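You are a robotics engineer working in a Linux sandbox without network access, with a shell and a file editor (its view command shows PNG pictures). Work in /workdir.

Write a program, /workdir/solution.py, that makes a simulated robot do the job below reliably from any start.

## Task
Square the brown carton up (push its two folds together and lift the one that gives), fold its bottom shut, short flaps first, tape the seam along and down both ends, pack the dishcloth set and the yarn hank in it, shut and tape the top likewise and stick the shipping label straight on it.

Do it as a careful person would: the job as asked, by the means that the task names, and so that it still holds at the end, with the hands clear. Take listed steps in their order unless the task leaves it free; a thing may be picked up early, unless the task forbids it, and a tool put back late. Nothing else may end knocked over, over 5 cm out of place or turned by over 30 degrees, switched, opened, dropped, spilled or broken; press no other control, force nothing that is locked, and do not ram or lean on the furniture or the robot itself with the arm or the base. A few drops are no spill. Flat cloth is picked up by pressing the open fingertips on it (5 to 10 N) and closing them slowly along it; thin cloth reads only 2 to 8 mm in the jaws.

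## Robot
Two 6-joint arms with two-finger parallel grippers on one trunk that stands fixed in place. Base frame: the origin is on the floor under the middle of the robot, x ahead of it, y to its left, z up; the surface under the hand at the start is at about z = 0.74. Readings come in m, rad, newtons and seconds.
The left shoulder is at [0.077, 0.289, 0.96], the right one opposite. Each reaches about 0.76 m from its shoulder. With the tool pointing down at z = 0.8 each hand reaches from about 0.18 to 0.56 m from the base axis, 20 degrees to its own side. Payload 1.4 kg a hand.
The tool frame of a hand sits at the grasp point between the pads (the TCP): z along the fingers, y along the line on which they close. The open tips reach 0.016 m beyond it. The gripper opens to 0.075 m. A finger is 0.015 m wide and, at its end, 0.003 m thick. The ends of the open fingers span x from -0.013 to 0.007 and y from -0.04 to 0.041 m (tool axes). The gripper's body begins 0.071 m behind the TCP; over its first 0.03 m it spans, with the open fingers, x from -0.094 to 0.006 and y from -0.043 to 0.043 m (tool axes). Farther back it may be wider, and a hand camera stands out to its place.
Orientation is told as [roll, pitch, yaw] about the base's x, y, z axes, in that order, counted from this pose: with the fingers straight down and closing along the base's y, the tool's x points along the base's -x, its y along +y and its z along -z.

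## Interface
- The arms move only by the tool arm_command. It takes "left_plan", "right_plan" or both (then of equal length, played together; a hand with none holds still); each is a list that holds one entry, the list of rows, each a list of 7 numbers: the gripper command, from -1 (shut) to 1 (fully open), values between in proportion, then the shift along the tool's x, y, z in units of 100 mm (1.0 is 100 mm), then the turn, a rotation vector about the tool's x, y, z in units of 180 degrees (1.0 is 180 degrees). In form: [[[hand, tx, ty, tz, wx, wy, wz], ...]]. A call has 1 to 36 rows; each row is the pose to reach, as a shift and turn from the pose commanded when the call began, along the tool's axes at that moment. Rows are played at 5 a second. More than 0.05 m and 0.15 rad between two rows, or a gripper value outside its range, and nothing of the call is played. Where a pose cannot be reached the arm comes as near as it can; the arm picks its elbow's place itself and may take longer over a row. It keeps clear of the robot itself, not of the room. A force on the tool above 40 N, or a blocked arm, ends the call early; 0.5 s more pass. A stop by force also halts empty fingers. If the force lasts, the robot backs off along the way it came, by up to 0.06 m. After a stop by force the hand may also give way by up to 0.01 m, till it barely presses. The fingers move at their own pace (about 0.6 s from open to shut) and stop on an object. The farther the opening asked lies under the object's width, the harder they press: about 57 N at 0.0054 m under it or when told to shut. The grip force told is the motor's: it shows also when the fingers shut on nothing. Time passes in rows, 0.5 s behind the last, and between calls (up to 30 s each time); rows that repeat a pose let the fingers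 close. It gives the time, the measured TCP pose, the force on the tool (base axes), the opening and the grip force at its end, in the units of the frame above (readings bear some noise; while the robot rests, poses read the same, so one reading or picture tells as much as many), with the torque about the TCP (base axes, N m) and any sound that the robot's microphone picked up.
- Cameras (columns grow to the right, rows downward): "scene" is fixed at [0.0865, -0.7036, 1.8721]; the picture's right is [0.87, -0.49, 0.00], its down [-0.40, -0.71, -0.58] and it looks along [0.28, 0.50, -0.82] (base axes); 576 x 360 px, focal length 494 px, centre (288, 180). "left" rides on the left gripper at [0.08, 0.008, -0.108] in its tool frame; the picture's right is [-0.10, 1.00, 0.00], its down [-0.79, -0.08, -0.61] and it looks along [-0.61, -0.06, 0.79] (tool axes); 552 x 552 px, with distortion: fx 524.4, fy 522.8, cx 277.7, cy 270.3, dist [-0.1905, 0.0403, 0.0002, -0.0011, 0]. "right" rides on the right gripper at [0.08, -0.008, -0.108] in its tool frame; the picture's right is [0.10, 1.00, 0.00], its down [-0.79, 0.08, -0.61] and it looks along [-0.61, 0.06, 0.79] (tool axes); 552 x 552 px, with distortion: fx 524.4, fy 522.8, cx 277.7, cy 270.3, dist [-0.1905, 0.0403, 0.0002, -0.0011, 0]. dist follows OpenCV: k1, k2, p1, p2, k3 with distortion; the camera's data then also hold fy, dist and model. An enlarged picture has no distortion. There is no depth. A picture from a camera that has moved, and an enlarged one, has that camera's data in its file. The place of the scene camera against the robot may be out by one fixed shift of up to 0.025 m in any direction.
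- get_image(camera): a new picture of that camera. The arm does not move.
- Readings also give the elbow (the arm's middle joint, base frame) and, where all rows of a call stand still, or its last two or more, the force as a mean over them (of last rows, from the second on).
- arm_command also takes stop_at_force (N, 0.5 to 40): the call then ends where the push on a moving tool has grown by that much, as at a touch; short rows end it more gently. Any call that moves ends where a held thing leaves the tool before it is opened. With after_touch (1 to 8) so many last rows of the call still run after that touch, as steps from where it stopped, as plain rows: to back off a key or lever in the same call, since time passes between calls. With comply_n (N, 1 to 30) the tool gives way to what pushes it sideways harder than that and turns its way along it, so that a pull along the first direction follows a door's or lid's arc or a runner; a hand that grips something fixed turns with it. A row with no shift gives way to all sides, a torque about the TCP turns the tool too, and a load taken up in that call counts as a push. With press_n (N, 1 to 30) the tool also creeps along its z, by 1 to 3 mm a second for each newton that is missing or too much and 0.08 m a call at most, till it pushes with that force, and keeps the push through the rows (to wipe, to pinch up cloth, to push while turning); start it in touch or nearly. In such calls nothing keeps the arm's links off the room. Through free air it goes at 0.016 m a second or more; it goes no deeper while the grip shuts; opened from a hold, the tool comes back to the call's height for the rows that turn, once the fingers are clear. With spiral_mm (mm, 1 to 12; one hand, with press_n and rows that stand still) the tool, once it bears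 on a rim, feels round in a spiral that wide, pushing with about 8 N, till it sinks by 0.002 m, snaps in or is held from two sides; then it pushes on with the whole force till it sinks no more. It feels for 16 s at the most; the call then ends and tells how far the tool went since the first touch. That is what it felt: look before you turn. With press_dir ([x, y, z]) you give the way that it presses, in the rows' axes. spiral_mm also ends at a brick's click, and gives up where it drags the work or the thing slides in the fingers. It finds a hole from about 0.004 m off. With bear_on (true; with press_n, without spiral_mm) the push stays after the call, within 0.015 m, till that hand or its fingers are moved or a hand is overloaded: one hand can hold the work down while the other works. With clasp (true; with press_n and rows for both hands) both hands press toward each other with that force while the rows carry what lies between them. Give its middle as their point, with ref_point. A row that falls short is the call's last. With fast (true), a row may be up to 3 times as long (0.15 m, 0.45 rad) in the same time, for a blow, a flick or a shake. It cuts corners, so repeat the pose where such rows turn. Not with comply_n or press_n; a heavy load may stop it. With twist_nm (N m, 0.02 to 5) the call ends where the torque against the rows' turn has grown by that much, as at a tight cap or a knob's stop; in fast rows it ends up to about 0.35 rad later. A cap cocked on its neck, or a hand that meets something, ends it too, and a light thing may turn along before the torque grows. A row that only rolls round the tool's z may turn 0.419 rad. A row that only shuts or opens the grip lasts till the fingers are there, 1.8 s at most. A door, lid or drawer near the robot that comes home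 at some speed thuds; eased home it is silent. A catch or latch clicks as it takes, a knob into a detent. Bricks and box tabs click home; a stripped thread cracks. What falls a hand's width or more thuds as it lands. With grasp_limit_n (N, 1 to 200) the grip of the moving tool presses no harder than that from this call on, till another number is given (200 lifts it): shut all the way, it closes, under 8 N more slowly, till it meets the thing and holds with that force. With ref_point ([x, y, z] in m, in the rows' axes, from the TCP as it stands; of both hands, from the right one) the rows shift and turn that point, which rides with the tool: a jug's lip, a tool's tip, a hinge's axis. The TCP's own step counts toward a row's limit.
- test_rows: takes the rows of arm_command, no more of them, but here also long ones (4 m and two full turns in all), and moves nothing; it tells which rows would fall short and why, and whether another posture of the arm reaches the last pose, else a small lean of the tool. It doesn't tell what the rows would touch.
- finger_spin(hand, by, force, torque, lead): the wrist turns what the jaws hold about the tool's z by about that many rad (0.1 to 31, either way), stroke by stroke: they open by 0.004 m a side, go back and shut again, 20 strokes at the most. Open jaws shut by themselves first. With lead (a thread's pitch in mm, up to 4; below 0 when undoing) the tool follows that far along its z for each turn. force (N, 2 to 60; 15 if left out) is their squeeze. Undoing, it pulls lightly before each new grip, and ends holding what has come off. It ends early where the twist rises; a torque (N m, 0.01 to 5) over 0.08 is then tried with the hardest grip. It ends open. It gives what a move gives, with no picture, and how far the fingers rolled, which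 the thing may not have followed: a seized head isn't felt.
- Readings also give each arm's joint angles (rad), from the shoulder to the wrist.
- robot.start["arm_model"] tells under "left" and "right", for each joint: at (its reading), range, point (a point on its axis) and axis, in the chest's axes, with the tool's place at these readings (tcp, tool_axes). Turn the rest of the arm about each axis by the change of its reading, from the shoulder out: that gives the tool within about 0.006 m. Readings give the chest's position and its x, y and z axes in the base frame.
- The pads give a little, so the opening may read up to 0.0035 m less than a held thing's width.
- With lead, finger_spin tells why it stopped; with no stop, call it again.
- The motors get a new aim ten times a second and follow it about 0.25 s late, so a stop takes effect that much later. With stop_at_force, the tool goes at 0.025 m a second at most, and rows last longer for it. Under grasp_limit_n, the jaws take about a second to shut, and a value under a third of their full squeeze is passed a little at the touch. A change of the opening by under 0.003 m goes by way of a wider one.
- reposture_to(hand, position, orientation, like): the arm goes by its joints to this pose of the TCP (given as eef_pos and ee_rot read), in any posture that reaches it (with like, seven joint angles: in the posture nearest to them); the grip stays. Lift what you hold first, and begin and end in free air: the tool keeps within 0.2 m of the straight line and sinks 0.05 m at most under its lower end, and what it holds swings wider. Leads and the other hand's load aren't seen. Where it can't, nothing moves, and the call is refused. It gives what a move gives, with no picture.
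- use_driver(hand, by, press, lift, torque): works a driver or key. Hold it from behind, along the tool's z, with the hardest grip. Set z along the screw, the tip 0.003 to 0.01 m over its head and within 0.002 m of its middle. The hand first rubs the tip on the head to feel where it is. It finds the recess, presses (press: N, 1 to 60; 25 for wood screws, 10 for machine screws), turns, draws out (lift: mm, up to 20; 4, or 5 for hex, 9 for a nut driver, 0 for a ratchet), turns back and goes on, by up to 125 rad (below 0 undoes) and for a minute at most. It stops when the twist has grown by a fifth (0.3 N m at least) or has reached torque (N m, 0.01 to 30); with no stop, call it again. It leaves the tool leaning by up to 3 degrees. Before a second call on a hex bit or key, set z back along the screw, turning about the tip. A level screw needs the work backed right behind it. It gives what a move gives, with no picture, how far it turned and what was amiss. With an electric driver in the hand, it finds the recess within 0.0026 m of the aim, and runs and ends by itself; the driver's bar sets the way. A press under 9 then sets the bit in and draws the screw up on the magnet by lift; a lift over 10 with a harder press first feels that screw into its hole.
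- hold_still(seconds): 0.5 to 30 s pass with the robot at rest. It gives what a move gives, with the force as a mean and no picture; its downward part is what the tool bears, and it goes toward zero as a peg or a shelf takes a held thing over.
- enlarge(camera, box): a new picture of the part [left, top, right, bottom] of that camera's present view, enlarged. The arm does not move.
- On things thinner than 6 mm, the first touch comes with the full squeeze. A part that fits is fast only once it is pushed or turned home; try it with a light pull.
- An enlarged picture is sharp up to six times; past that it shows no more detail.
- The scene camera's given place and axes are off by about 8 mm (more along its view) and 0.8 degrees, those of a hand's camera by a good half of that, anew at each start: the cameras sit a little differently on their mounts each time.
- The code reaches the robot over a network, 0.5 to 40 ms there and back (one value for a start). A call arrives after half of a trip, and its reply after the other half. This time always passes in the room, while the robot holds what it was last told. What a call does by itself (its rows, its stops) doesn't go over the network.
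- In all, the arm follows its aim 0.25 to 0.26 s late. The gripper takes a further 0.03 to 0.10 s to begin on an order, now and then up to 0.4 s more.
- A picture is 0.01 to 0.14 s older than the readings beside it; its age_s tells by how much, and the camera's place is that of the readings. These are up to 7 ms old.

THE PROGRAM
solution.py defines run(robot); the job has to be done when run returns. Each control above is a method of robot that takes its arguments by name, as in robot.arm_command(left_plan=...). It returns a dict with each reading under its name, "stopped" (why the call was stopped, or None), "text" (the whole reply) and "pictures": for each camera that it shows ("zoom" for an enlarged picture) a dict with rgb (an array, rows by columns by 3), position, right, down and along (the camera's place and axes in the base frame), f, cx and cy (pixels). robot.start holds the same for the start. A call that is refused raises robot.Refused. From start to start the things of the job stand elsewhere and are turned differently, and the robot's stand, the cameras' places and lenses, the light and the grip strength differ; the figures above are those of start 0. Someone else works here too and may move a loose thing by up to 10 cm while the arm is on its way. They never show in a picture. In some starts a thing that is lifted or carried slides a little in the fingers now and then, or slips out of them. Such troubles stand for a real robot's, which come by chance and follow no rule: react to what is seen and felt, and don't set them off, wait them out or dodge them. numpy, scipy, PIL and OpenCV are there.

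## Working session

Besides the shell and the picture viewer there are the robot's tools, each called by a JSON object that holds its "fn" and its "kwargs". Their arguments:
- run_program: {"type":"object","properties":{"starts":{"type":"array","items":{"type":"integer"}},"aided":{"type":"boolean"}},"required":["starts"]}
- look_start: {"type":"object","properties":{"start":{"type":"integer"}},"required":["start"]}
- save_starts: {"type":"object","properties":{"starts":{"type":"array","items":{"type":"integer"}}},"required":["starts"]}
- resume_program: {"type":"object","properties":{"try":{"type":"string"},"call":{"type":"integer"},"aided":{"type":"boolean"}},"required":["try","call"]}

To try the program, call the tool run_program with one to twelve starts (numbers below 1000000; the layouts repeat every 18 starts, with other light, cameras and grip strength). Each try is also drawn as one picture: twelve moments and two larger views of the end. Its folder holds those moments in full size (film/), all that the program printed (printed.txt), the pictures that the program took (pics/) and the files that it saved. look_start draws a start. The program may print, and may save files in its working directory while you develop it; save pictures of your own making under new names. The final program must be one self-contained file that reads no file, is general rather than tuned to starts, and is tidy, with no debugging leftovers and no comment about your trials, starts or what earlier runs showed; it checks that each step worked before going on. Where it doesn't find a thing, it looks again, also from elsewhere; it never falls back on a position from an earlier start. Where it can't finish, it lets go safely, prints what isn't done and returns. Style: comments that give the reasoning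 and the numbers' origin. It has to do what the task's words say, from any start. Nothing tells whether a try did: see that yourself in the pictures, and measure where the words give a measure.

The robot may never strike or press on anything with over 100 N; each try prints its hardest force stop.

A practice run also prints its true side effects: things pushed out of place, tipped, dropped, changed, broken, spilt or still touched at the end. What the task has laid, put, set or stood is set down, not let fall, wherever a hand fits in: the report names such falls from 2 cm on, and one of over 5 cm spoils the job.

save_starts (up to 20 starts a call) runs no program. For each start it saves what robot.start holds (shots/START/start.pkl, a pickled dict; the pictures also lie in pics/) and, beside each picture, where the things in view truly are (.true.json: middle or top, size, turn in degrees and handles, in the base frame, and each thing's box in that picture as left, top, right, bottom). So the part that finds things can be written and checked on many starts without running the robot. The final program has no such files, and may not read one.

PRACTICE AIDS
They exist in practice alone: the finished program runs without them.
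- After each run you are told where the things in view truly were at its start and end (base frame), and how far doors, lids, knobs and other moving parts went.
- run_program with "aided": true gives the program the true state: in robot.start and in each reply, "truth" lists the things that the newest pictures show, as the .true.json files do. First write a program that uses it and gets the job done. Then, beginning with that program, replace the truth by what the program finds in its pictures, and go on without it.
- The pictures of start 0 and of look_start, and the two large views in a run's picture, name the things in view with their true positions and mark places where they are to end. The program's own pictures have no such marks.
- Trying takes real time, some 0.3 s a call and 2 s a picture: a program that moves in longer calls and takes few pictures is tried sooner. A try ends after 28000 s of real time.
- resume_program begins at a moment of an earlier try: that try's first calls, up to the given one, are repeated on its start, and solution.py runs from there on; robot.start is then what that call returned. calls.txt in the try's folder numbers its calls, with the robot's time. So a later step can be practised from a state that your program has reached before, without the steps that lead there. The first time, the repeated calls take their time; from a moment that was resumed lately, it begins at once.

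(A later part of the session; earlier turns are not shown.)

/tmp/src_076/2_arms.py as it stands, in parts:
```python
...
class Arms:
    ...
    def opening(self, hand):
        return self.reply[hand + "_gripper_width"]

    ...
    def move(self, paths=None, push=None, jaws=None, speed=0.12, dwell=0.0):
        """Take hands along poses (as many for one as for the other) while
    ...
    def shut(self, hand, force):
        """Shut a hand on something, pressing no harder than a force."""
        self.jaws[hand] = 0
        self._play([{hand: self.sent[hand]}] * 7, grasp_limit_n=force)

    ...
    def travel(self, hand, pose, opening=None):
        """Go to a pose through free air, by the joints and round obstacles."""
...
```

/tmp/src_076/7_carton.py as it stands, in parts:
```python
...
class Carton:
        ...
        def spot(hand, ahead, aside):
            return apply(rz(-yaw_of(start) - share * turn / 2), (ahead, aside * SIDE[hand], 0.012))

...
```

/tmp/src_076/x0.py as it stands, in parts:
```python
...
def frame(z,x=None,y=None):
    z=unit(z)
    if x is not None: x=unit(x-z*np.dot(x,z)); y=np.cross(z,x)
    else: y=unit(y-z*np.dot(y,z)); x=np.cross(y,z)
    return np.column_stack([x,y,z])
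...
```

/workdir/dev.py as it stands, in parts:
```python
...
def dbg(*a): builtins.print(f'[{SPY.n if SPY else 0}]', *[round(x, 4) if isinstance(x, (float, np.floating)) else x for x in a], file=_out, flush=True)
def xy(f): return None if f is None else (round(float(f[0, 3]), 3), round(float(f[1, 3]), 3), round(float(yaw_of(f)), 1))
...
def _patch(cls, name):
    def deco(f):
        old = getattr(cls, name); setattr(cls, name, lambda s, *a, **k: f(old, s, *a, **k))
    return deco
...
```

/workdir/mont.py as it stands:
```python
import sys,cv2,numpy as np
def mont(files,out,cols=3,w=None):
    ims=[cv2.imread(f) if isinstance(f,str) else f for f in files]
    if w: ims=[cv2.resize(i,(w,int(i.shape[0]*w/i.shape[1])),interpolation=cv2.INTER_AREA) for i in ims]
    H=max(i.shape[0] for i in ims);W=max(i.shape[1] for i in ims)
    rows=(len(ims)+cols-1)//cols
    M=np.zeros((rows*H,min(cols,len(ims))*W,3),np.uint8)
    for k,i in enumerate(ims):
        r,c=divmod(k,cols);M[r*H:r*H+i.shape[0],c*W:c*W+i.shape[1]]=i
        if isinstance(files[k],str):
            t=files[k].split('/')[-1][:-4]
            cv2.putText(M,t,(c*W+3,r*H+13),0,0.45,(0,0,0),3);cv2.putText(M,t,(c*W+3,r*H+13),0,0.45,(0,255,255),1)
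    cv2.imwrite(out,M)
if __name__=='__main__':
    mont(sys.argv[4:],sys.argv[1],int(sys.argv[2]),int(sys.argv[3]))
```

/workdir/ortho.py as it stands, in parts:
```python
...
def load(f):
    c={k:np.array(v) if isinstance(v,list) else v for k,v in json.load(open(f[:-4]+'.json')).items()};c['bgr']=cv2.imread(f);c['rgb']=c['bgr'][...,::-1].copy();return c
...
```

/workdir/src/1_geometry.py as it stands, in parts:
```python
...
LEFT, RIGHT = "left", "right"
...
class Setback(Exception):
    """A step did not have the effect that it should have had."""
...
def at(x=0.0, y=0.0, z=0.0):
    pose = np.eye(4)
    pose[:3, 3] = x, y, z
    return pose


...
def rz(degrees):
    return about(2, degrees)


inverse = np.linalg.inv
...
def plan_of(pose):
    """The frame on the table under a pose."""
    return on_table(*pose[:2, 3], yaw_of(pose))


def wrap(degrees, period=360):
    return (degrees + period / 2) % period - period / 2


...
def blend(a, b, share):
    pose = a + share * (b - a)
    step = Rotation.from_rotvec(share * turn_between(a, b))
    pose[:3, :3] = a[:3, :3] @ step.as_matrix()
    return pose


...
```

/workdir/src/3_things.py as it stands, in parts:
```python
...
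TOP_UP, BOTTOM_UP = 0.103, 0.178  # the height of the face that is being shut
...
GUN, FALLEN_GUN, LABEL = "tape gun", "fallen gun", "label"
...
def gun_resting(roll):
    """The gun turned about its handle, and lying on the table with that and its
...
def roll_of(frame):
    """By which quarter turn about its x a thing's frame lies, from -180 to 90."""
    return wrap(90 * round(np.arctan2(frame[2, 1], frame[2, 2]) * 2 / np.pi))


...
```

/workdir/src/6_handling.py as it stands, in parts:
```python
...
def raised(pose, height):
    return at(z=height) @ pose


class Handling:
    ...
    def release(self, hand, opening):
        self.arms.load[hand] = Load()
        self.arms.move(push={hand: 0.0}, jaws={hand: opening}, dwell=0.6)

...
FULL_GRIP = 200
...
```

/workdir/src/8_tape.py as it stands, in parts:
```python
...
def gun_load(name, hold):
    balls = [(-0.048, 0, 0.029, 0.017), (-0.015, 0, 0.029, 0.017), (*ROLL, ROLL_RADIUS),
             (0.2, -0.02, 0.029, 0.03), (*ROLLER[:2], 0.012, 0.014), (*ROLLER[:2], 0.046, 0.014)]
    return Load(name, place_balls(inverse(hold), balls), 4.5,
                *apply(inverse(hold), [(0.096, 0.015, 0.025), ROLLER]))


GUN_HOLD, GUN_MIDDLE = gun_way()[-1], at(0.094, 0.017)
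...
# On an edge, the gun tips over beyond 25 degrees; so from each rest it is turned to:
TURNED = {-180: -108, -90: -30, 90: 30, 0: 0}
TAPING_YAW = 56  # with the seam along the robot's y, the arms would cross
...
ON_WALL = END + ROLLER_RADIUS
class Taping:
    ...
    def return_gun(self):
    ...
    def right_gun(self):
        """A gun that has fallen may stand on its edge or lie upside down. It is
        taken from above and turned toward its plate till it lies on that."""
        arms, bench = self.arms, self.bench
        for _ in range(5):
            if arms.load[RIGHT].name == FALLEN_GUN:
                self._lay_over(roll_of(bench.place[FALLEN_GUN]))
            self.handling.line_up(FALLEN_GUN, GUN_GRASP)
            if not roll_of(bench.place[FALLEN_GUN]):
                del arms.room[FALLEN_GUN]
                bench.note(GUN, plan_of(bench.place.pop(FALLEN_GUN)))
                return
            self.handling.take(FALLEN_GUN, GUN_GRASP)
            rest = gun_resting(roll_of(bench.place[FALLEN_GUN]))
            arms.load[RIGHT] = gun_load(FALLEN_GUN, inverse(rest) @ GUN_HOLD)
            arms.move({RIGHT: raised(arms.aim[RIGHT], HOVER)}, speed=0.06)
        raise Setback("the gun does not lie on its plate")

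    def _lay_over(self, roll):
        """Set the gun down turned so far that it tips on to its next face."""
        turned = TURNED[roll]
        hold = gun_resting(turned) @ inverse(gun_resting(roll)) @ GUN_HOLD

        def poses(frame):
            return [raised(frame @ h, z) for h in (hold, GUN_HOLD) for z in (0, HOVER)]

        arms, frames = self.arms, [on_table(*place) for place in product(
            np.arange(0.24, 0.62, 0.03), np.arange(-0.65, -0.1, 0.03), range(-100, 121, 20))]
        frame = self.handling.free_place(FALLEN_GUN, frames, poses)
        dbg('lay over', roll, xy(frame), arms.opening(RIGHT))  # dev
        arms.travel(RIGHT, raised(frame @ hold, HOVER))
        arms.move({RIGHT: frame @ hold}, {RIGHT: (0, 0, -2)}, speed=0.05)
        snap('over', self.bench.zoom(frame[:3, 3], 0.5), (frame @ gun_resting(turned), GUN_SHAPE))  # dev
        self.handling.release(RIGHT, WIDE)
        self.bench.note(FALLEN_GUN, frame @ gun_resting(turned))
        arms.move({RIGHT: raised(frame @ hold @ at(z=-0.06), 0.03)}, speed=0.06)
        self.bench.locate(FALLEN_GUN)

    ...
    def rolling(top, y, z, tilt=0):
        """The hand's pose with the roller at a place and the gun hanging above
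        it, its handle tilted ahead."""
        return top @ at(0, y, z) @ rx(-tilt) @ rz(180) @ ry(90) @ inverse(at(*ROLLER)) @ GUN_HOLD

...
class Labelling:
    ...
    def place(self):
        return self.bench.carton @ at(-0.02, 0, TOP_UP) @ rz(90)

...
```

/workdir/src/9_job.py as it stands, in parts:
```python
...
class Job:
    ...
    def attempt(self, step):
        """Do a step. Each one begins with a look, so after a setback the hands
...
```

```bash
cd /workdir && grep -v '^ ' runs/080*/out.txt | cut -c1-170 | sed -n 8,120p; ls runs/080_start79 | grep over.jpg
```

```text
[245]  choose _best_way:1420 r [0.0, (0.038, 0.0, -0.0)] spare 0.67 gap 0.018 carton 0.1s
[247] find fallen gun hand (0.399, -0.264, -90.5) 0.0 None
[248] reach fallen gun [-0.001 -0.001  0.001]
[249] take fallen gun 0.0218 (0.399, -0.264, -90.5) None
[250] WARN choose free_place:1513 r [(0.399, -0.264, -90.5)] spare -2.13 gap -0.058 table 0.0s
[250] lay over 0.0 (0.399, -0.264, -90.5) 0.0218
[250] WARN route attempt:2331>_lay_over:2027>travel:578 right table -0.0013 ends -0.0013 24 0.9252
[251] WARN reach attempt:2331>_lay_over:2028 right [ 0.16  1.13  1.05  1.67  1.62 -1.23] -0.1563
[254] WARN reach attempt:2331>_lay_over:2032 right [ 0.16  1.2   0.88  1.66  1.62 -1.22] -0.1419
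[256] WARN route pt:2331>_lay_over:2033>locate:1174>stand_back:1152>park:593>travel:578 right fallen gun -0.0061 ends -0.0119 49 1.5794
[259] find fallen gun scene (0.435, -0.25, -109.7) 0.0 None
[260] find fallen gun scene (0.433, -0.25, -108.8) 0.0 None
[260] TIPPED 0.0 -90 0.0
[260]  choose _best_way:1420 r [0.0, (0.038, 0.0, -0.0)] spare 0.53 gap 0.016 carton 0.1s
[262] find fallen gun hand (0.433, -0.252, -106.8) 0.0 None
[262] RIGHTED (0.433, -0.252, -106.8)
[262]  choose _best_way:1420 r [0.0, (0.038, 0.0, -0.0)] spare 0.54 gap 0.018 carton 0.1s
[264] find fallen gun hand (0.433, -0.253, -106.8) 0.0 None
[265] reach fallen gun [-0.001 -0.001 -0.   ]
[266] take fallen gun 0.0218 (0.433, -0.253, -106.8) None
[267] WARN choose free_place:1513 r [(0.433, -0.253, -106.8)] spare -0.63 gap -0.035 table 0.0s
[267] lay over 0.0 (0.433, -0.253, -106.8) 0.0218
[269] WARN reach attempt:2331>_lay_over:2028 right [ 0.48  1.08  2.47 -1.68  2.57 -1.73] -0.1392
[270] !! attempt:2331>_lay_over:2028>_run:420 stopped stopped in row 8 (right hand): the force on the tool passed its limit at 40 N (the readings are from after the stop)
[271] !! attempt:2331>_lay_over:2028>_run:425>_run:420 stopped stopped in row 1 (right hand): the force on the tool passed its limit at 40 N (the readings are from after 
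[271] SETBACK _lay_over:2028 stopped in row 1 (right hand): the force on the tool passed its limit at 40 N (the readings are from after the stop); the commanded pose is n
[275]  choose free_place:1513 r [(0.39, -0.29, -100.0)] spare 0.70 gap 0.037 label 0.2s
[275] lay over 0.0 (0.39, -0.29, -100.0) 0.0218
[285] find fallen gun scene (0.391, -0.287, -102.2) 0.0 None
[286] find fallen gun scene (0.388, -0.285, -101.3) 0.0 None
[286]  choose _best_way:1420 r [0.0, (0.038, 0.0, -0.0)] spare 0.69 gap 0.028 fallen gun 0.1s
[288] find fallen gun hand (0.387, -0.287, -99.2) 0.0 None
[288]  choose _best_way:1420 r [0.0, (0.038, 0.0, -0.0)] spare 0.71 gap 0.028 fallen gun 0.0s
[290] find fallen gun hand (0.388, -0.288, -99.2) 0.0 None
[291] reach fallen gun [-0.001 -0.001  0.   ]
[292] take fallen gun 0.0218 (0.388, -0.288, -99.2) None
[293] WARN choose free_place:1513 r [(0.388, -0.288, -99.2)] spare -2.14 gap -0.061 table 0.0s
[293] lay over 0.0 (0.388, -0.288, -99.2) 0.0218
[293] WARN route attempt:2331>_lay_over:2027>travel:578 right table -0.0054 ends -0.0054 20 1.0447
[294] WARN reach attempt:2331>_lay_over:2028 right [ 0.06  1.09  1.13  1.65  1.56 -1.23] -0.1315
[297] WARN reach attempt:2331>_lay_over:2032 right [ 0.06  1.14  1.    1.61  1.56 -1.23] -0.096
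[298] WARN route pt:2331>_lay_over:2033>locate:1174>stand_back:1152>park:593>travel:578 right fallen gun -0.0079 ends -0.0092 49 1.4571
[301] find fallen gun scene (0.43, -0.286, -117.3) 0.0 None
[302] find fallen gun scene (0.427, -0.287, -117.0) 0.0 None
[302] TIPPED 0.0 -90 0.0
[302]  choose _best_way:1420 r [0.167, (0.038, 0.001, -1.2)] spare 0.64 gap 0.025 label 0.1s
[304] find fallen gun hand (0.428, -0.283, -115.1) 0.0 None
[305] reach fallen gun [-0.001 -0.    -0.001]
[306] take fallen gun 0.0221 (0.428, -0.283, -115.1) None
[307] WARN choose free_place:1513 r [(0.428, -0.283, -115.1)] spare -1.28 gap -0.198 table 0.0s
[307] lay over 0.0 (0.428, -0.283, -115.1) 0.0218
[308] WARN reach attempt:2331>_lay_over:2028 right [ 0.19  0.92  2.88 -1.9   1.83 -2.03] -0.3592
[311] WARN reach attempt:2331>_lay_over:2032 right [ 0.18  1.03  2.79 -1.74  1.8  -2.01] -0.2082
[312] !! attempt:2331>_lay_over:2032>_run:420 stopped stopped in row 10 (right hand): the force on the tool passed its limit at 40 N (the readings are from after the stop
[313] !! attempt:2331>_lay_over:2032>_run:425>_run:420 stopped stopped in row 2 (right hand): the force on the tool passed its limit at 45 N (the readings are from after 
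[313] SETBACK _lay_over:2032 stopped in row 2 (right hand): the force on the tool passed its limit at 45 N (the readings are from after the stop); the commanded pose is n
[317]  choose _best_way:1420 r [0.0, (0.038, 0.0, -0.0)] spare 0.54 gap 0.015 fallen gun 0.1s
[320] find fallen gun hand (0.413, -0.264, -64.9) 90.0 None
[320]  choose _best_way:1420 r [0.0, (0.038, 0.0, -0.0)] spare 0.24 gap 0.016 fallen gun 0.1s
[320] WARN route attempt:2330>let_go:2343>right_gun:2004>line_up:1433>travel:578 right fallen gun -0.0057 ends -0.0096 12 1.2961
[322] find fallen gun hand (0.365, -0.293, -61.8) -90.0 None
[322]  choose _best_way:1420 r [0.0, (0.038, 0.0, -0.0)] spare 0.12 gap 0.009 fallen gun 0.1s
[324] find fallen gun hand (0.363, -0.291, -62.2) -90.0 None
[324]  choose _best_way:1420 r [0.0, (0.038, 0.0, -0.0)] spare 0.14 gap 0.009 fallen gun 0.1s
[326] find fallen gun hand (0.363, -0.291, -62.3) -90.0 None
[327] reach fallen gun [-0.002 -0.001 -0.001]
[328] take fallen gun 0.0218 (0.363, -0.291, -62.3) None
[329]  choose free_place:1513 r [(0.42, -0.29, -100.0)] spare 0.14 gap 0.013 label 0.2s
[329] lay over -90.0 (0.42, -0.29, -100.0) 0.0218
[339] find fallen gun scene (0.457, -0.297, -79.1) 90.0 None
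[340] find fallen gun scene (0.457, -0.295, -78.5) 90.0 None
[340] WARN choose _best_way:1420 r [0.167, (0.038, 0.001, -1.2)] spare 0.38 gap -0.002 label 0.1s
[342] find fallen gun hand (0.397, -0.297, -73.9) -90.0 None
[342]  choose _best_way:1420 r [0.0, (0.038, 0.0, -0.0)] spare 0.31 gap 0.009 fallen gun 0.0s
[342] WARN route attempt:2330>let_go:2343>right_gun:2004>line_up:1433>travel:578 right fallen gun -0.0034 ends -0.0061 3 0.0057
[344] find fallen gun hand (0.395, -0.302, -76.3) -90.0 None
[344]  choose _best_way:1420 r [0.0, (0.038, 0.0, -0.0)] spare 0.34 gap 0.009 fallen gun 0.1s
[346] find fallen gun hand (0.394, -0.302, -75.6) -90.0 None
[347] reach fallen gun [ 0.002 -0.002  0.001]
[348] take fallen gun 0.0218 (0.394, -0.302, -75.6) None
[349]  choose free_place:1513 r [(0.42, -0.29, -100.0)] spare 0.14 gap 0.013 label 0.1s
[349] lay over -90.0 (0.42, -0.29, -100.0) 0.0218
[357] find fallen gun scene (0.459, -0.302, -76.2) 90.0 None
[358] find fallen gun scene (0.458, -0.299, -75.9) 90.0 None
[358] WARN choose _best_way:1420 r [0.167, (0.038, 0.001, -1.2)] spare 0.32 gap -0.003 label 0.1s
[360] find fallen gun hand (0.453, -0.288, -70.1) 90.0 None
[360] WARN choose _best_way:1420 r [0.167, (0.038, 0.001, -1.2)] spare 0.24 gap -0.000 label 0.0s
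[362] find fallen gun hand (0.4, -0.307, -71.3) -90.0 None
[362]  choose _best_way:1420 r [0.0, (0.038, 0.0, -0.0)] spare 0.23 gap 0.009 fallen gun 0.0s
[364] find fallen gun hand (0.397, -0.31, -73.5) -90.0 None
[365] !! attempt:2330>let_go:2343>right_gun:2009>take:1449>_run:420 stopped stopped in row 9 (right hand): the force on the tool passed its limit at 40 N (the readings ar
[366] !! attempt:2330>let_go:2343>right_gun:2009>take:1449>_run:425>_run:420 stopped stopped in row 1 (right hand): the force on the tool passed its limit at 40 N (the re
[366] SETBACK let_go:2343>right_gun:2009>take:1449 stopped in row 1 (right hand): the force on the tool passed its limit at 40 N (the readings are from after the stop); t
[370]  choose _best_way:1420 r [0.0, (0.038, 0.0, -0.0)] spare 0.27 gap 0.009 fallen gun 0.1s
[373] find fallen gun hand (0.398, -0.315, -70.5) -90.0 None
[373]  choose _best_way:1420 r [0.0, (0.038, 0.0, -0.0)] spare 0.20 gap 0.009 fallen gun 0.1s
[375] find fallen gun hand (0.396, -0.313, -73.2) -90.0 None
[376] reach fallen gun [0.015 0.001 0.011]
[377]  choose _best_way:1420 r [0.0, (0.038, 0.0, -0.0)] spare 0.25 gap 0.009 fallen gun 0.1s
[379] find fallen gun hand (0.373, -0.33, -64.2) -90.0 None
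[379]  choose _best_way:1420 r [0.333, (0.038, 0.0, -4.0)] spare 0.11 gap 0.009 fallen gun 0.1s
[381] find fallen gun hand (0.37, -0.327, -64.7) -90.0 None
[382] reach fallen gun [ 0.035 -0.011  0.038]
[383]  choose _best_way:1420 r [0.0, (0.038, 0.0, -0.0)] spare 0.05 gap 0.009 fallen gun 0.1s
[385] find fallen gun hand (0.426, -0.337, -72.1) 0.0 None
[385]  choose _best_way:1420 r [0.167, (0.038, 0.001, -1.2)] spare 0.14 gap 0.015 label 0.1s
[387] find fallen gun hand (0.428, -0.34, -71.8) 0.0 None
[388] reach fallen gun [-0.002  0.    -0.002]
[389] take fallen gun 0.0221 (0.428, -0.34, -71.8) None
[390]  choose free_place:1513 r [(0.39, -0.32, -100.0)] spare 0.71 gap 0.030 label 0.2s
[390] lay over 0.0 (0.39, -0.32, -100.0) 0.0218
[399] find fallen gun scene (0.389, -0.323, -101.2) 0.0 None
[400] find fallen gun scene (0.387, -0.322, -100.8) 0.0 None
dbg_253_over.jpg
dbg_279_over.jpg
dbg_296_over.jpg
dbg_310_over.jpg
dbg_332_over.jpg
dbg_352_over.jpg
dbg_393_over.jpg
```

```bash
cd /workdir && rm -f v/a.png; R=runs/080_start79; python3 mont.py v/a.png 4 400 $R/dbg_326_find*.jpg $R/dbg_332_over.jpg $R/dbg_340_find*.jpg $R/dbg_346_find*.jpg $R/dbg_352_over.jpg $R/dbg_358_find*.jpg $R/dbg_364_find*.jpg $R/dbg_375_find*.jpg $R/dbg_381_find*.jpg $R/dbg_385_find*.jpg $R/dbg_320_find*.jpg $R/dbg_360_find*.jpg
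```

```text
(no output)
```

View /workdir/v/a.png

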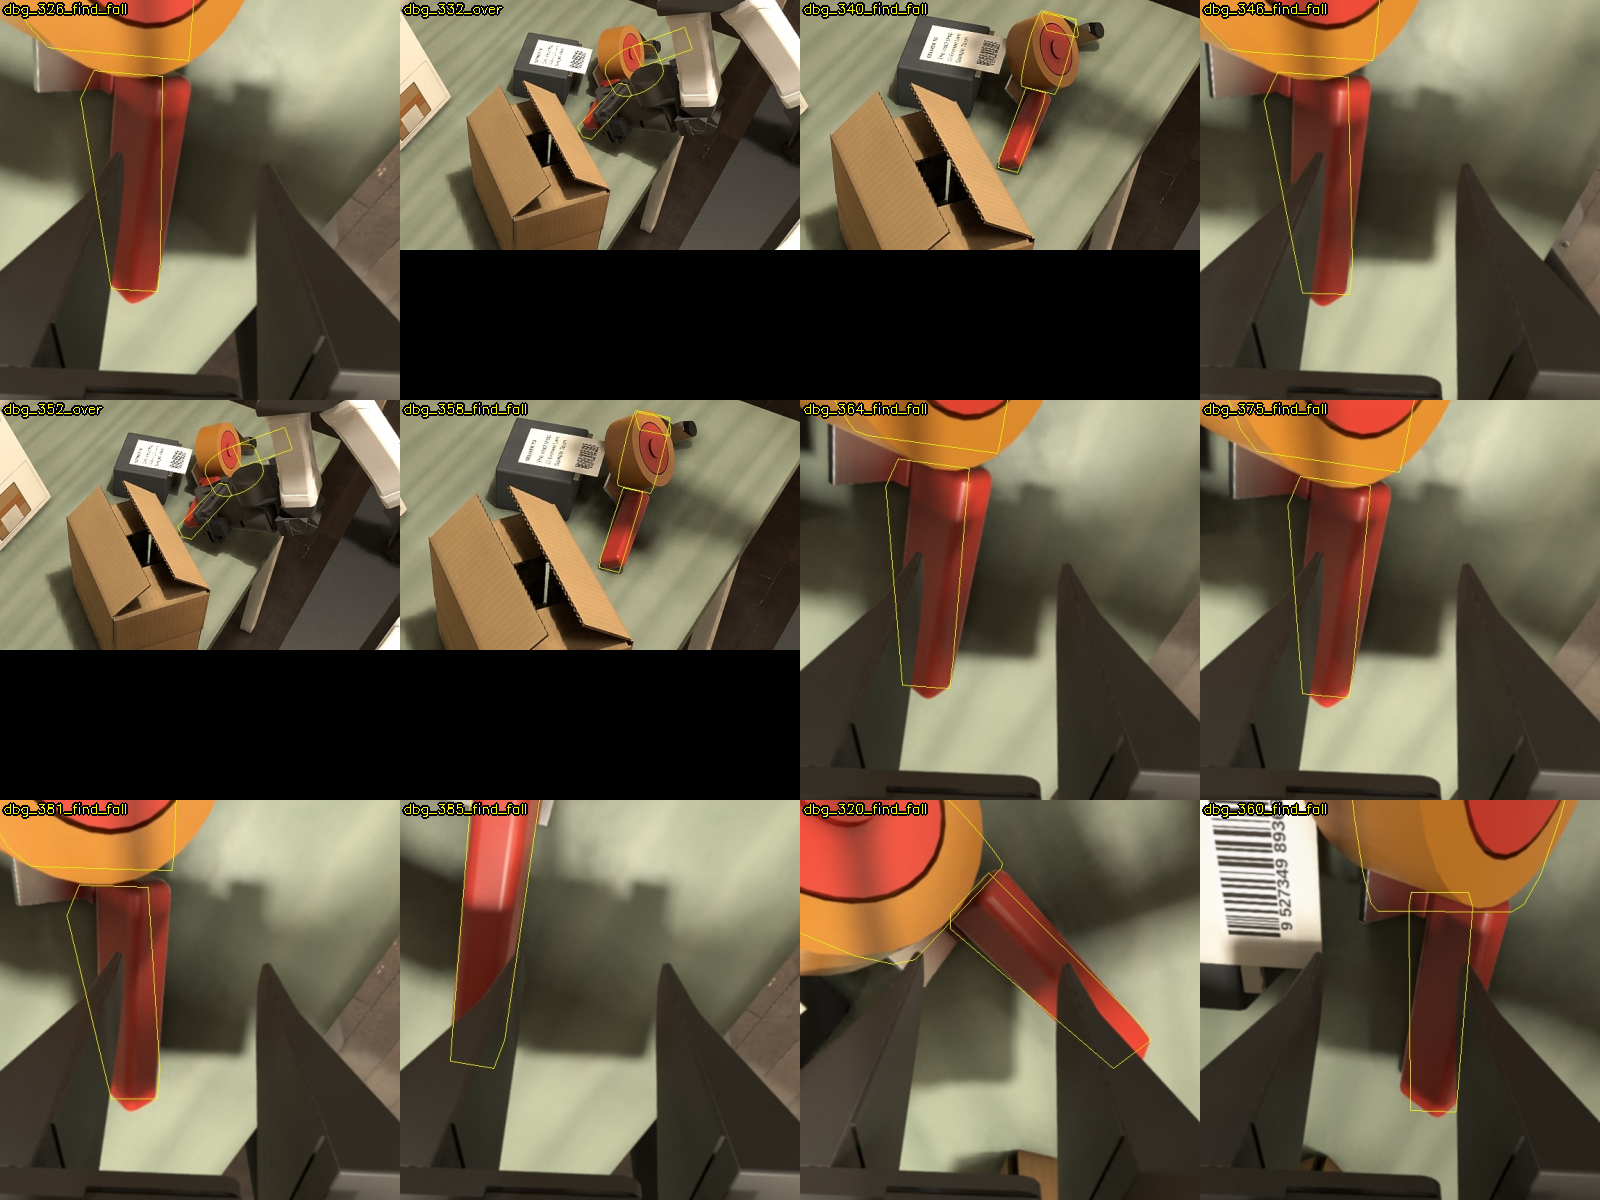

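```bash
cd /workdir && sed -n 60,124p src/3_things.py; sed -n 130,215p src/8_tape.py; grep -n "^def \|^class " src/1_geometry.py | cut -c1-90; grep -n "def _patch" -A12 src/x0.py; grep -n "^def run" -A45 src/x0.py | cut -c1-180
```

```text
    sharp: int = 1  # so many of the looks, the first ones, place it exactly
    rests: tuple = (at(),)  # the ways in which it may lie


FLAT, CLOTHS, YARN = "carton", "dishcloth set", "yarn hank"
GUN, FALLEN_GUN, LABEL = "tape gun", "fallen gun", "label"
# The gun lies on its side plate; its x runs from the handle's middle to the nose.
ROLLER, ROLLER_RADIUS = (0.235, -0.0335, 0.029), 0.012
ROLL, ROLL_RADIUS = (0.13, 0.0255, 0.029), 0.054
HANDLE = corners((-0.06, 0.07), (-0.011, 0.011), (0.015, 0.043))
GUN_SHAPE = [HANDLE, drum(*ROLL[:2], ROLL_RADIUS, (0.005, 0.053)),  # and the tape's free end
             np.vstack([drum(*end, 0.003, (0.005, 0.053)) for end in ((0.175, 0.05), ROLLER[:2])])]
GUN_BLOCKS = ((-0.06, -0.012, 0), (0.06, 0.012, 0.045)), ((0.06, -0.046, 0), (0.247, 0.08, 0.058))
# The label's half sizes and height. Its x runs from its free edge into the
# feeder, whose dark top shows on its other three sides.
LABEL_LONG, LABEL_BROAD, LABEL_HIGH = 0.057, 0.038, 0.075
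FLAT_HIGH = 0.0125  # the flat carton's upper face
FOLD = -LONG / 2 - BROAD - 0.004  # the flat carton's right fold


def gun_resting(roll):
    """The gun turned about its handle, and lying on the table with that and its
    roll (nose up by 20 degrees at -90) or its roller (by 7 degrees at 90)."""
    sine = np.sin(np.radians(roll))
    pose = ry(min(20 * sine, -7 * sine)) @ rx(roll) @ at(z=-0.029)
    points = np.vstack([*GUN_SHAPE, drum(*ROLLER[:2], ROLLER_RADIUS, (0, 0.058))])
    return at(z=-apply(pose, points)[:, 2].min()) @ pose


def roll_of(frame):
    """By which quarter turn about its x a thing's frame lies, from -180 to 90."""
    return wrap(90 * round(np.arctan2(frame[2, 1], frame[2, 2]) * 2 / np.pi))


THINGS = {
    FLAT: Thing(
        LEFT, [((-TUBE, FOLD, 0), (TUBE, END, FLAT_HIGH))],
        [("board", [np.vstack(tube(2))])]),
    CLOTHS: Thing(
        LEFT, [((-0.095, -0.0275, 0), (0.095, 0.0275, 0.05))],
        [("lime", [drum(0.03, 0, 0.018, (0.05,))]),
         ("blue", [corners((0.052, 0.066), (-0.016, 0.016), (0.05,))]),
         ("ink", [corners((-0.088, -0.004), (-0.014, 0.014), (0.05,))]),
         ("mint", [corners((-0.095, 0.095), (-0.0275, 0.0275), (0.01, 0.05))])],
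        sharp=4, rests=(at(), rz(180))),  # on its sides, the print runs the other way
    YARN: Thing(
        LEFT, [((-0.094, -0.026, 0), (0.094, 0.026, 0.052))],
        [("purple", [apply(at(z=0.026) @ ry(90), drum(0, 0, 0.022, ends))
                     for ends in ((-0.085, -0.022), (0.022, 0.085))])], 180),
    GUN: Thing(
        RIGHT, GUN_BLOCKS, [("red", [HANDLE]), ("red", [drum(*ROLL[:2], 0.036, (0.055,))])]),
    FALLEN_GUN: Thing(
        RIGHT, GUN_BLOCKS, [("red", [HANDLE]), ("orange", GUN_SHAPE)], sharp=2,
        rests=tuple(map(gun_resting, (0, 90, -90, 180)))),
    LABEL: Thing(
        RIGHT, [((-0.036, -0.061, 0), (0.086, 0.061, LABEL_HIGH)),
                ((-LABEL_LONG, -LABEL_BROAD, 0.07), (0, LABEL_BROAD, LABEL_HIGH))],
        [("white", [corners((-LABEL_LONG, LABEL_LONG),
                            (-LABEL_BROAD, LABEL_BROAD), (LABEL_HIGH,))]),
         ("black", [corners(xs, ys, (LABEL_HIGH,)) for xs, ys in (
             ((-0.025, 0.08), (0.043, 0.056)), ((-0.025, 0.08), (-0.056, -0.043)),
             ((0.062, 0.08), (-0.05, 0.05)))])]),
}



    @staticmethod
    def on_seam(top, rise=0.0):
        return top @ from_end(LEFT, 0, 0.07, rise, 38, camera=-1)

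    @staticmethod
    def beside_seam(top, rise=0.0):
        return top @ from_end(LEFT, 0.056, 0.02, rise, 20, -25, camera=-1)

    def hold_shut(self, top):
        """Press both long flaps down. The fingers close as the points under
        them near each other, and end just outside the tape's width."""
        arms = self.arms
        arms.travel(LEFT, self.on_seam(top, 0.08), WIDE)
        self.bench.confirm_carton()
        for rise, force, opening in ((0.035, 2, WIDE), (0.015, 12, 0.064), (0, 16, 0.054)):
            arms.move({LEFT: self.on_seam(top, rise)}, {LEFT: (0, 0, -force)},
                      {LEFT: opening}, speed=0.04)
            dbg('hold', arms.tips(LEFT, top), true())  # dev
        if abs(arms.tips(LEFT, top)[2]) > 0.016:
            raise Setback("the flaps did not lie flat")

    def off_seam(self, top):
        """How far the roller is beside the seam, since the tape only takes within
        0.012 m of it. The left camera looks along the seam at the hanging gun."""
        def profile(image, ys, zs):
            points = apply(top, corners(xs, ys, zs)).reshape(len(xs), -1, 3)
            return view.sample(image, points).mean(1)

        self.arms.travel(RIGHT, self.rolling(top, -ON_WALL - 0.03, 0.03))
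        view, xs = self.bench.look(LEFT), np.arange(-50, 51) / 1000
        light = profile(view.light, np.r_[-0.08:-0.02:10j], (0,))
        orange = profile(view.red + view.yellow, (-ON_WALL - 0.02,), np.r_[0.025:0.05:6j])
        dark = (np.median(light) - light) * (abs(xs) < 0.015)
        seam = xs[dark.argmax()] if dark.max() > 0.15 else 0  # a first strip may cover it
        orange = np.convolve(orange, np.ones(49) / 49, "valid")  # over the tape's 48 mm
        roller = xs[24 + orange.argmax()]
        dbg('seam', seam, roller, np.median(light) - light[30:71].min()); snap('gun', view, (top, [corners((seam,), (-END, END), (0,)), corners((roller - TAPE, roller + TAPE), (-ON_WALL - 0.02,), (.025, .05))]))  # dev
        # Over 15 mm off, the gun hangs crooked enough to be worth one new grip.
        if orange.max() < 0.7 or abs(roller - seam) > (0.025 if self.regripped else 0.015):
            self.regripped = True
            raise Setback("the gun has turned in the fingers")
        self.regripped = False
        return roller - seam

    def lay(self, top):
        arms, radius = self.arms, ROLLER_RADIUS
        track = top @ at(-self.off_seam(top) - 0.002)  # pressed on, it creeps away a little

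        def roll(*stops, dwell=0.0):
            """Each stop is y, z, the tilt, and the push along y and z. The left
            hand pushes against it, so that the carton stands still."""
            arms.move({RIGHT: [self.rolling(track, *stop[:3]) for stop in stops]},
                      {RIGHT: [along(top, 0, *stop[3:]) for stop in stops],
                       LEFT: [along(top, 0, -0.6 * stop[3], -15) for stop in stops]},
                      speed=0.035, dwell=dwell)
            dbg('roll', stops[-1][1:], apply(inverse(top) @ arms.pose(RIGHT), GUN_LOAD.contact), top[:3, :3].T @ arms.reply['right_force'], arms.tips(LEFT, top))  # dev
            if apart(arms.pose(RIGHT), arms.aim[RIGHT]) > 0.028:
                raise Setback("the roller did not meet the carton where it should")

        arms.move({RIGHT: self.rolling(track, -ON_WALL - 0.02, -DOWN_THE_END)})
        roll((-ON_WALL, -DOWN_THE_END, 0, 0, 0), (-ON_WALL, -DOWN_THE_END, 0, 6, 0), dwell=0.6)
        # The push is stored in the soft arm, so it has to be gone before an edge.
        roll((-ON_WALL, -0.016, 0, 6, 0), (-ON_WALL, -0.008, 0, 0, 0),
             (-ON_WALL, radius + 0.007, 0, 0, 0), (-END + 0.01, radius + 0.005, 0, 0, 0))
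        roll((-END + 0.01, radius, 0, 0, -7), (-0.04, radius, 0, 2, -7))
        arms.move(push={LEFT: 0.0})
        arms.move({LEFT: [self.on_seam(top, 0.03), self.beside_seam(top, 0.03)]}, jaws={LEFT: 0})
        arms.move({LEFT: self.beside_seam(top)}, {LEFT: (0, 0, -15)}, speed=0.05)
        roll((0.02, radius, 15, 1, -7), (END - 0.035, radius, 54, 0, -7))
        roll((END - 0.008, radius, 54, 0, -6), (END, radius, 54, 0, -2),
             (ON_WALL, 0, 54, 0, 0), (ON_WALL, -0.02, 54, -2, 0))
        roll((ON_WALL, -0.02, 54, -8, 0), (ON_WALL, -DOWN_THE_END, 47, -8, -1))
        # Tilted back to 40 degrees or less, the gun sets its blade on the tape.
        arms.heard = ""
        for tilt in (30, 22):
            roll((ON_WALL + 0.004, -DOWN_THE_END, tilt, -6, 0))
            if "snap" in arms.heard:
                break
        roll((ON_WALL + 0.004, -DOWN_THE_END, 35, 0, 0), (ON_WALL + 0.02, -0.055, 38, 0, 0))
        arms.move(push={LEFT: 0.0})
        arms.move({RIGHT: [self.rolling(top @ at(x), *stop) for x, *stop in (  # round the left arm
            (-0.02, ON_WALL + 0.025, -0.05, 40), (-0.045, ON_WALL + 0.025, 0.02, 38),
            (-0.05, ON_WALL, 0.07, 25))]}, speed=0.08)
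        arms.move({LEFT: self.beside_seam(top, 0.06)})

30:class Setback(Exception):
36:def at(x=0.0, y=0.0, z=0.0):
42:def about(axis, degrees):
53:def rx(degrees):
57:def ry(degrees):
61:def rz(degrees):
68:def length(vectors):
72:def apply(pose, points):
76:def on_table(x, y, yaw=0.0):
80:def yaw_of(pose):
84:def plan_of(pose):
89:def wrap(degrees, period=360):
93:def apart(a, b):
97:def turn_between(a, b):
102:def blend(a, b, share):
109:def nudged(shift, turn):
116:def corners(xs, ys, zs):
124:def tool_at(x, y, z, heading=0.0, lean=0.0, roll=0.0, spin=0.0):
130:def tips_at(*place, **angles):
135:def from_end(hand, x, out, z, slant, lean=0.0, camera=1):
163:def mount(hand):
167:def bearing(hand, point):
173:def links(hand, joints):
184:def tool_of(hand, joints):
188:def joints_of(hand, poses, zero=0.0):
215:def torques(hand, joints, point, force):
241:def finger_balls(opening):
246:def place_balls(poses, balls):
256:class Block:
276:def gap_between(balls, others):
```

```bash
cd /workdir && cat > /tmp/e.py <<'EOF'
import sys; sys.path.insert(0,'/workdir'); from ed import *
sub(3,'''    """By which quarter turn about its x a thing's frame lies, from -180 to 90."""
    return wrap(90 * round(np.arctan2(frame[2, 1], frame[2, 2]) * 2 / np.pi))
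''','''    """How far a lying thing's frame is turned about its x."""
    return round(np.degrees(np.arctan2(frame[2, 1], frame[2, 2])))
''')
sub(3,"(0, 90, -90, 180)))),","(0, 55, 90, -90, 180)))),")
sub(8,'''            rest = gun_resting(roll_of(bench.place[FALLEN_GUN]))
            arms.load[RIGHT] = gun_load(FALLEN_GUN, inverse(rest) @ GUN_HOLD)
''','''            # The jaws set the handle square; it is 0.022 m wide and 0.028 m high.
            lying = bench.place[FALLEN_GUN]
            rest = gun_resting(min((0, 180) if arms.opening(RIGHT) < 0.025 else (90, -90),
                                   key=lambda roll: abs(wrap(roll - roll_of(lying)))))
            bench.place[FALLEN_GUN] = plan_of(lying) @ rest
            arms.load[RIGHT] = gun_load(FALLEN_GUN, inverse(rest) @ GUN_HOLD)
''')
sub(8,"TURNED = {-180: -108,","TURNED = {180: -108,")
sub(8,"turned = TURNED[roll]","turned = TURNED[-wrap(-roll)]")
EOF
python3 /tmp/e.py; sed -n 86,108p src/1_geometry.py; cat build.py | head -60; grep -n "_patch" src/x0.py | head -3
```

```text
    return on_table(*pose[:2, 3], yaw_of(pose))


def wrap(degrees, period=360):
    return (degrees + period / 2) % period - period / 2


def apart(a, b):
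    return length(a[:3, 3] - b[:3, 3])


def turn_between(a, b):
    """The rotation vector (rad) from pose a to pose b, in a's axes."""
    return Rotation.from_matrix(a[:3, :3].T @ b[:3, :3]).as_rotvec()


def blend(a, b, share):
    pose = a + share * (b - a)
    step = Rotation.from_rotvec(share * turn_between(a, b))
    pose[:3, :3] = a[:3, :3] @ step.as_matrix()
    return pose


"""build.py final | build.py [last step] [checkpoint file]; lines ending in '# dev' are dropped from the final build"""
import sys,glob,os
src=''.join(open(f).read() for f in sorted(glob.glob('src/[0-9]_*.py')))
if sys.argv[1:]==['final']:
    src=''.join(l for l in src.splitlines(True) if not l.rstrip().endswith('# dev')).rstrip()+'\n'
else:
    last=int(sys.argv[1]) if len(sys.argv)>1 else 99
    src+=f"DEV0={src.count(chr(10))+1};LAST={last};FIRST={os.environ.get('FIRST',0)};WATCH={os.environ.get('W','').split()};STATE={open(sys.argv[2]).read() if len(sys.argv)>2 else None!r}\n"+open('dev.py').read()+(open(os.environ['X']).read() if 'X' in os.environ else '')
compile(src,'solution.py','exec');open('solution.py','w').write(src)
# static check: undefined globals and unknown attributes
import dis,builtins,types,ast,os,numpy,cv2
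def walk(c):
    yield c
    for k in c.co_consts:
        if isinstance(k,types.CodeType): yield from walk(k)
top=compile(src,'solution.py','exec');ins=[(c,i) for c in walk(top) for i in dis.get_instructions(c)]
G={i.argval for c,i in ins if i.opname in('STORE_NAME','STORE_GLOBAL')}|set(dir(builtins))|{'__annotations__'}
from scipy.spatial.transform import Rotation
from scipy.spatial import cKDTree
A=G|{i.argval for c,i in ins if i.opname=='STORE_ATTR'}|{n.target.id for n in ast.walk(ast.parse(src)) if isinstance(n,ast.AnnAssign)}
for o in (numpy,numpy.ndarray,numpy.linalg,numpy.random,numpy.random.Generator,cv2,dict,list,set,str,Rotation,cKDTree): A|=set(dir(o))
A|=set('arm_command reposture_to get_image enlarge hold_still test_rows Refused x fun detectAndCompute pt knnMatch queryIdx trainIdx dump'.split())
N=src.count('\n',0,src.find('DEV0=')) if 'DEV0=' in src else 1e9
for c,i in ins:
    if c.co_firstlineno<N and i.positions.lineno and i.positions.lineno<N and (i.opname in('LOAD_GLOBAL','LOAD_NAME') and i.argval not in G or i.opname in('LOAD_ATTR','LOAD_METHOD') and i.argval not in A): print('UNKNOWN',i.argval,c.co_name,i.positions.lineno)
```

```bash
cd /workdir && cat > /tmp/e.py <<'EOF'
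import sys; sys.path.insert(0,'/workdir'); from ed import *
sub(8,"TURNED = {180: -108, -90: -30, 90: 30, 0: 0}","TURNED = {0: 0, 90: 30, 180: 252, 270: 330}")
sub(8,"turned = TURNED[-wrap(-roll)]","turned = TURNED[roll % 360]")
EOF
python3 /tmp/e.py; cat > /tmp/x2.py <<'EOF'

@_patch(Job,'square_up')
def _(old,s):
    a,b,t=s.arms,s.bench,s.taping
    if DROPS[0]: return
    rng=np.random.default_rng(int(abs(b.place[GUN][0,3])*1e6))
    while DROPS[0]<6:
        DROPS[0]+=1
        s.attempt(t.take_gun)
        top=s.spot@rz(TAPING_YAW)@at(z=BOTTOM_UP); share=rng.uniform(0.45,1)
        goal=blend(a.aim[RIGHT],t.rolling(top,-ON_WALL-0.03,rng.choice([0.03,-0.05])),share)
        a.travel(RIGHT,raised(goal,0.1*(1-share)))
        load=a.load[RIGHT]; s.handling.release(RIGHT,0.03); a.move(dwell=1.0); a.shut(RIGHT,FULL_GRIP); a.load[RIGHT]=load
        dbg('DROP',DROPS[0],share,a.opening(RIGHT))
        first=[1]
        def step():
            if first: first.pop(); raise Setback('dropped')
            t.return_gun()
        s.attempt(step); dbg('RECOVERED',xy(b.place[GUN]))
DROPS=[0]
EOF
X=/tmp/x2.py python3 build.py 1
```

```text
UNKNOWN lastindex _play 496
UNKNOWN cost calibration 1076
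```

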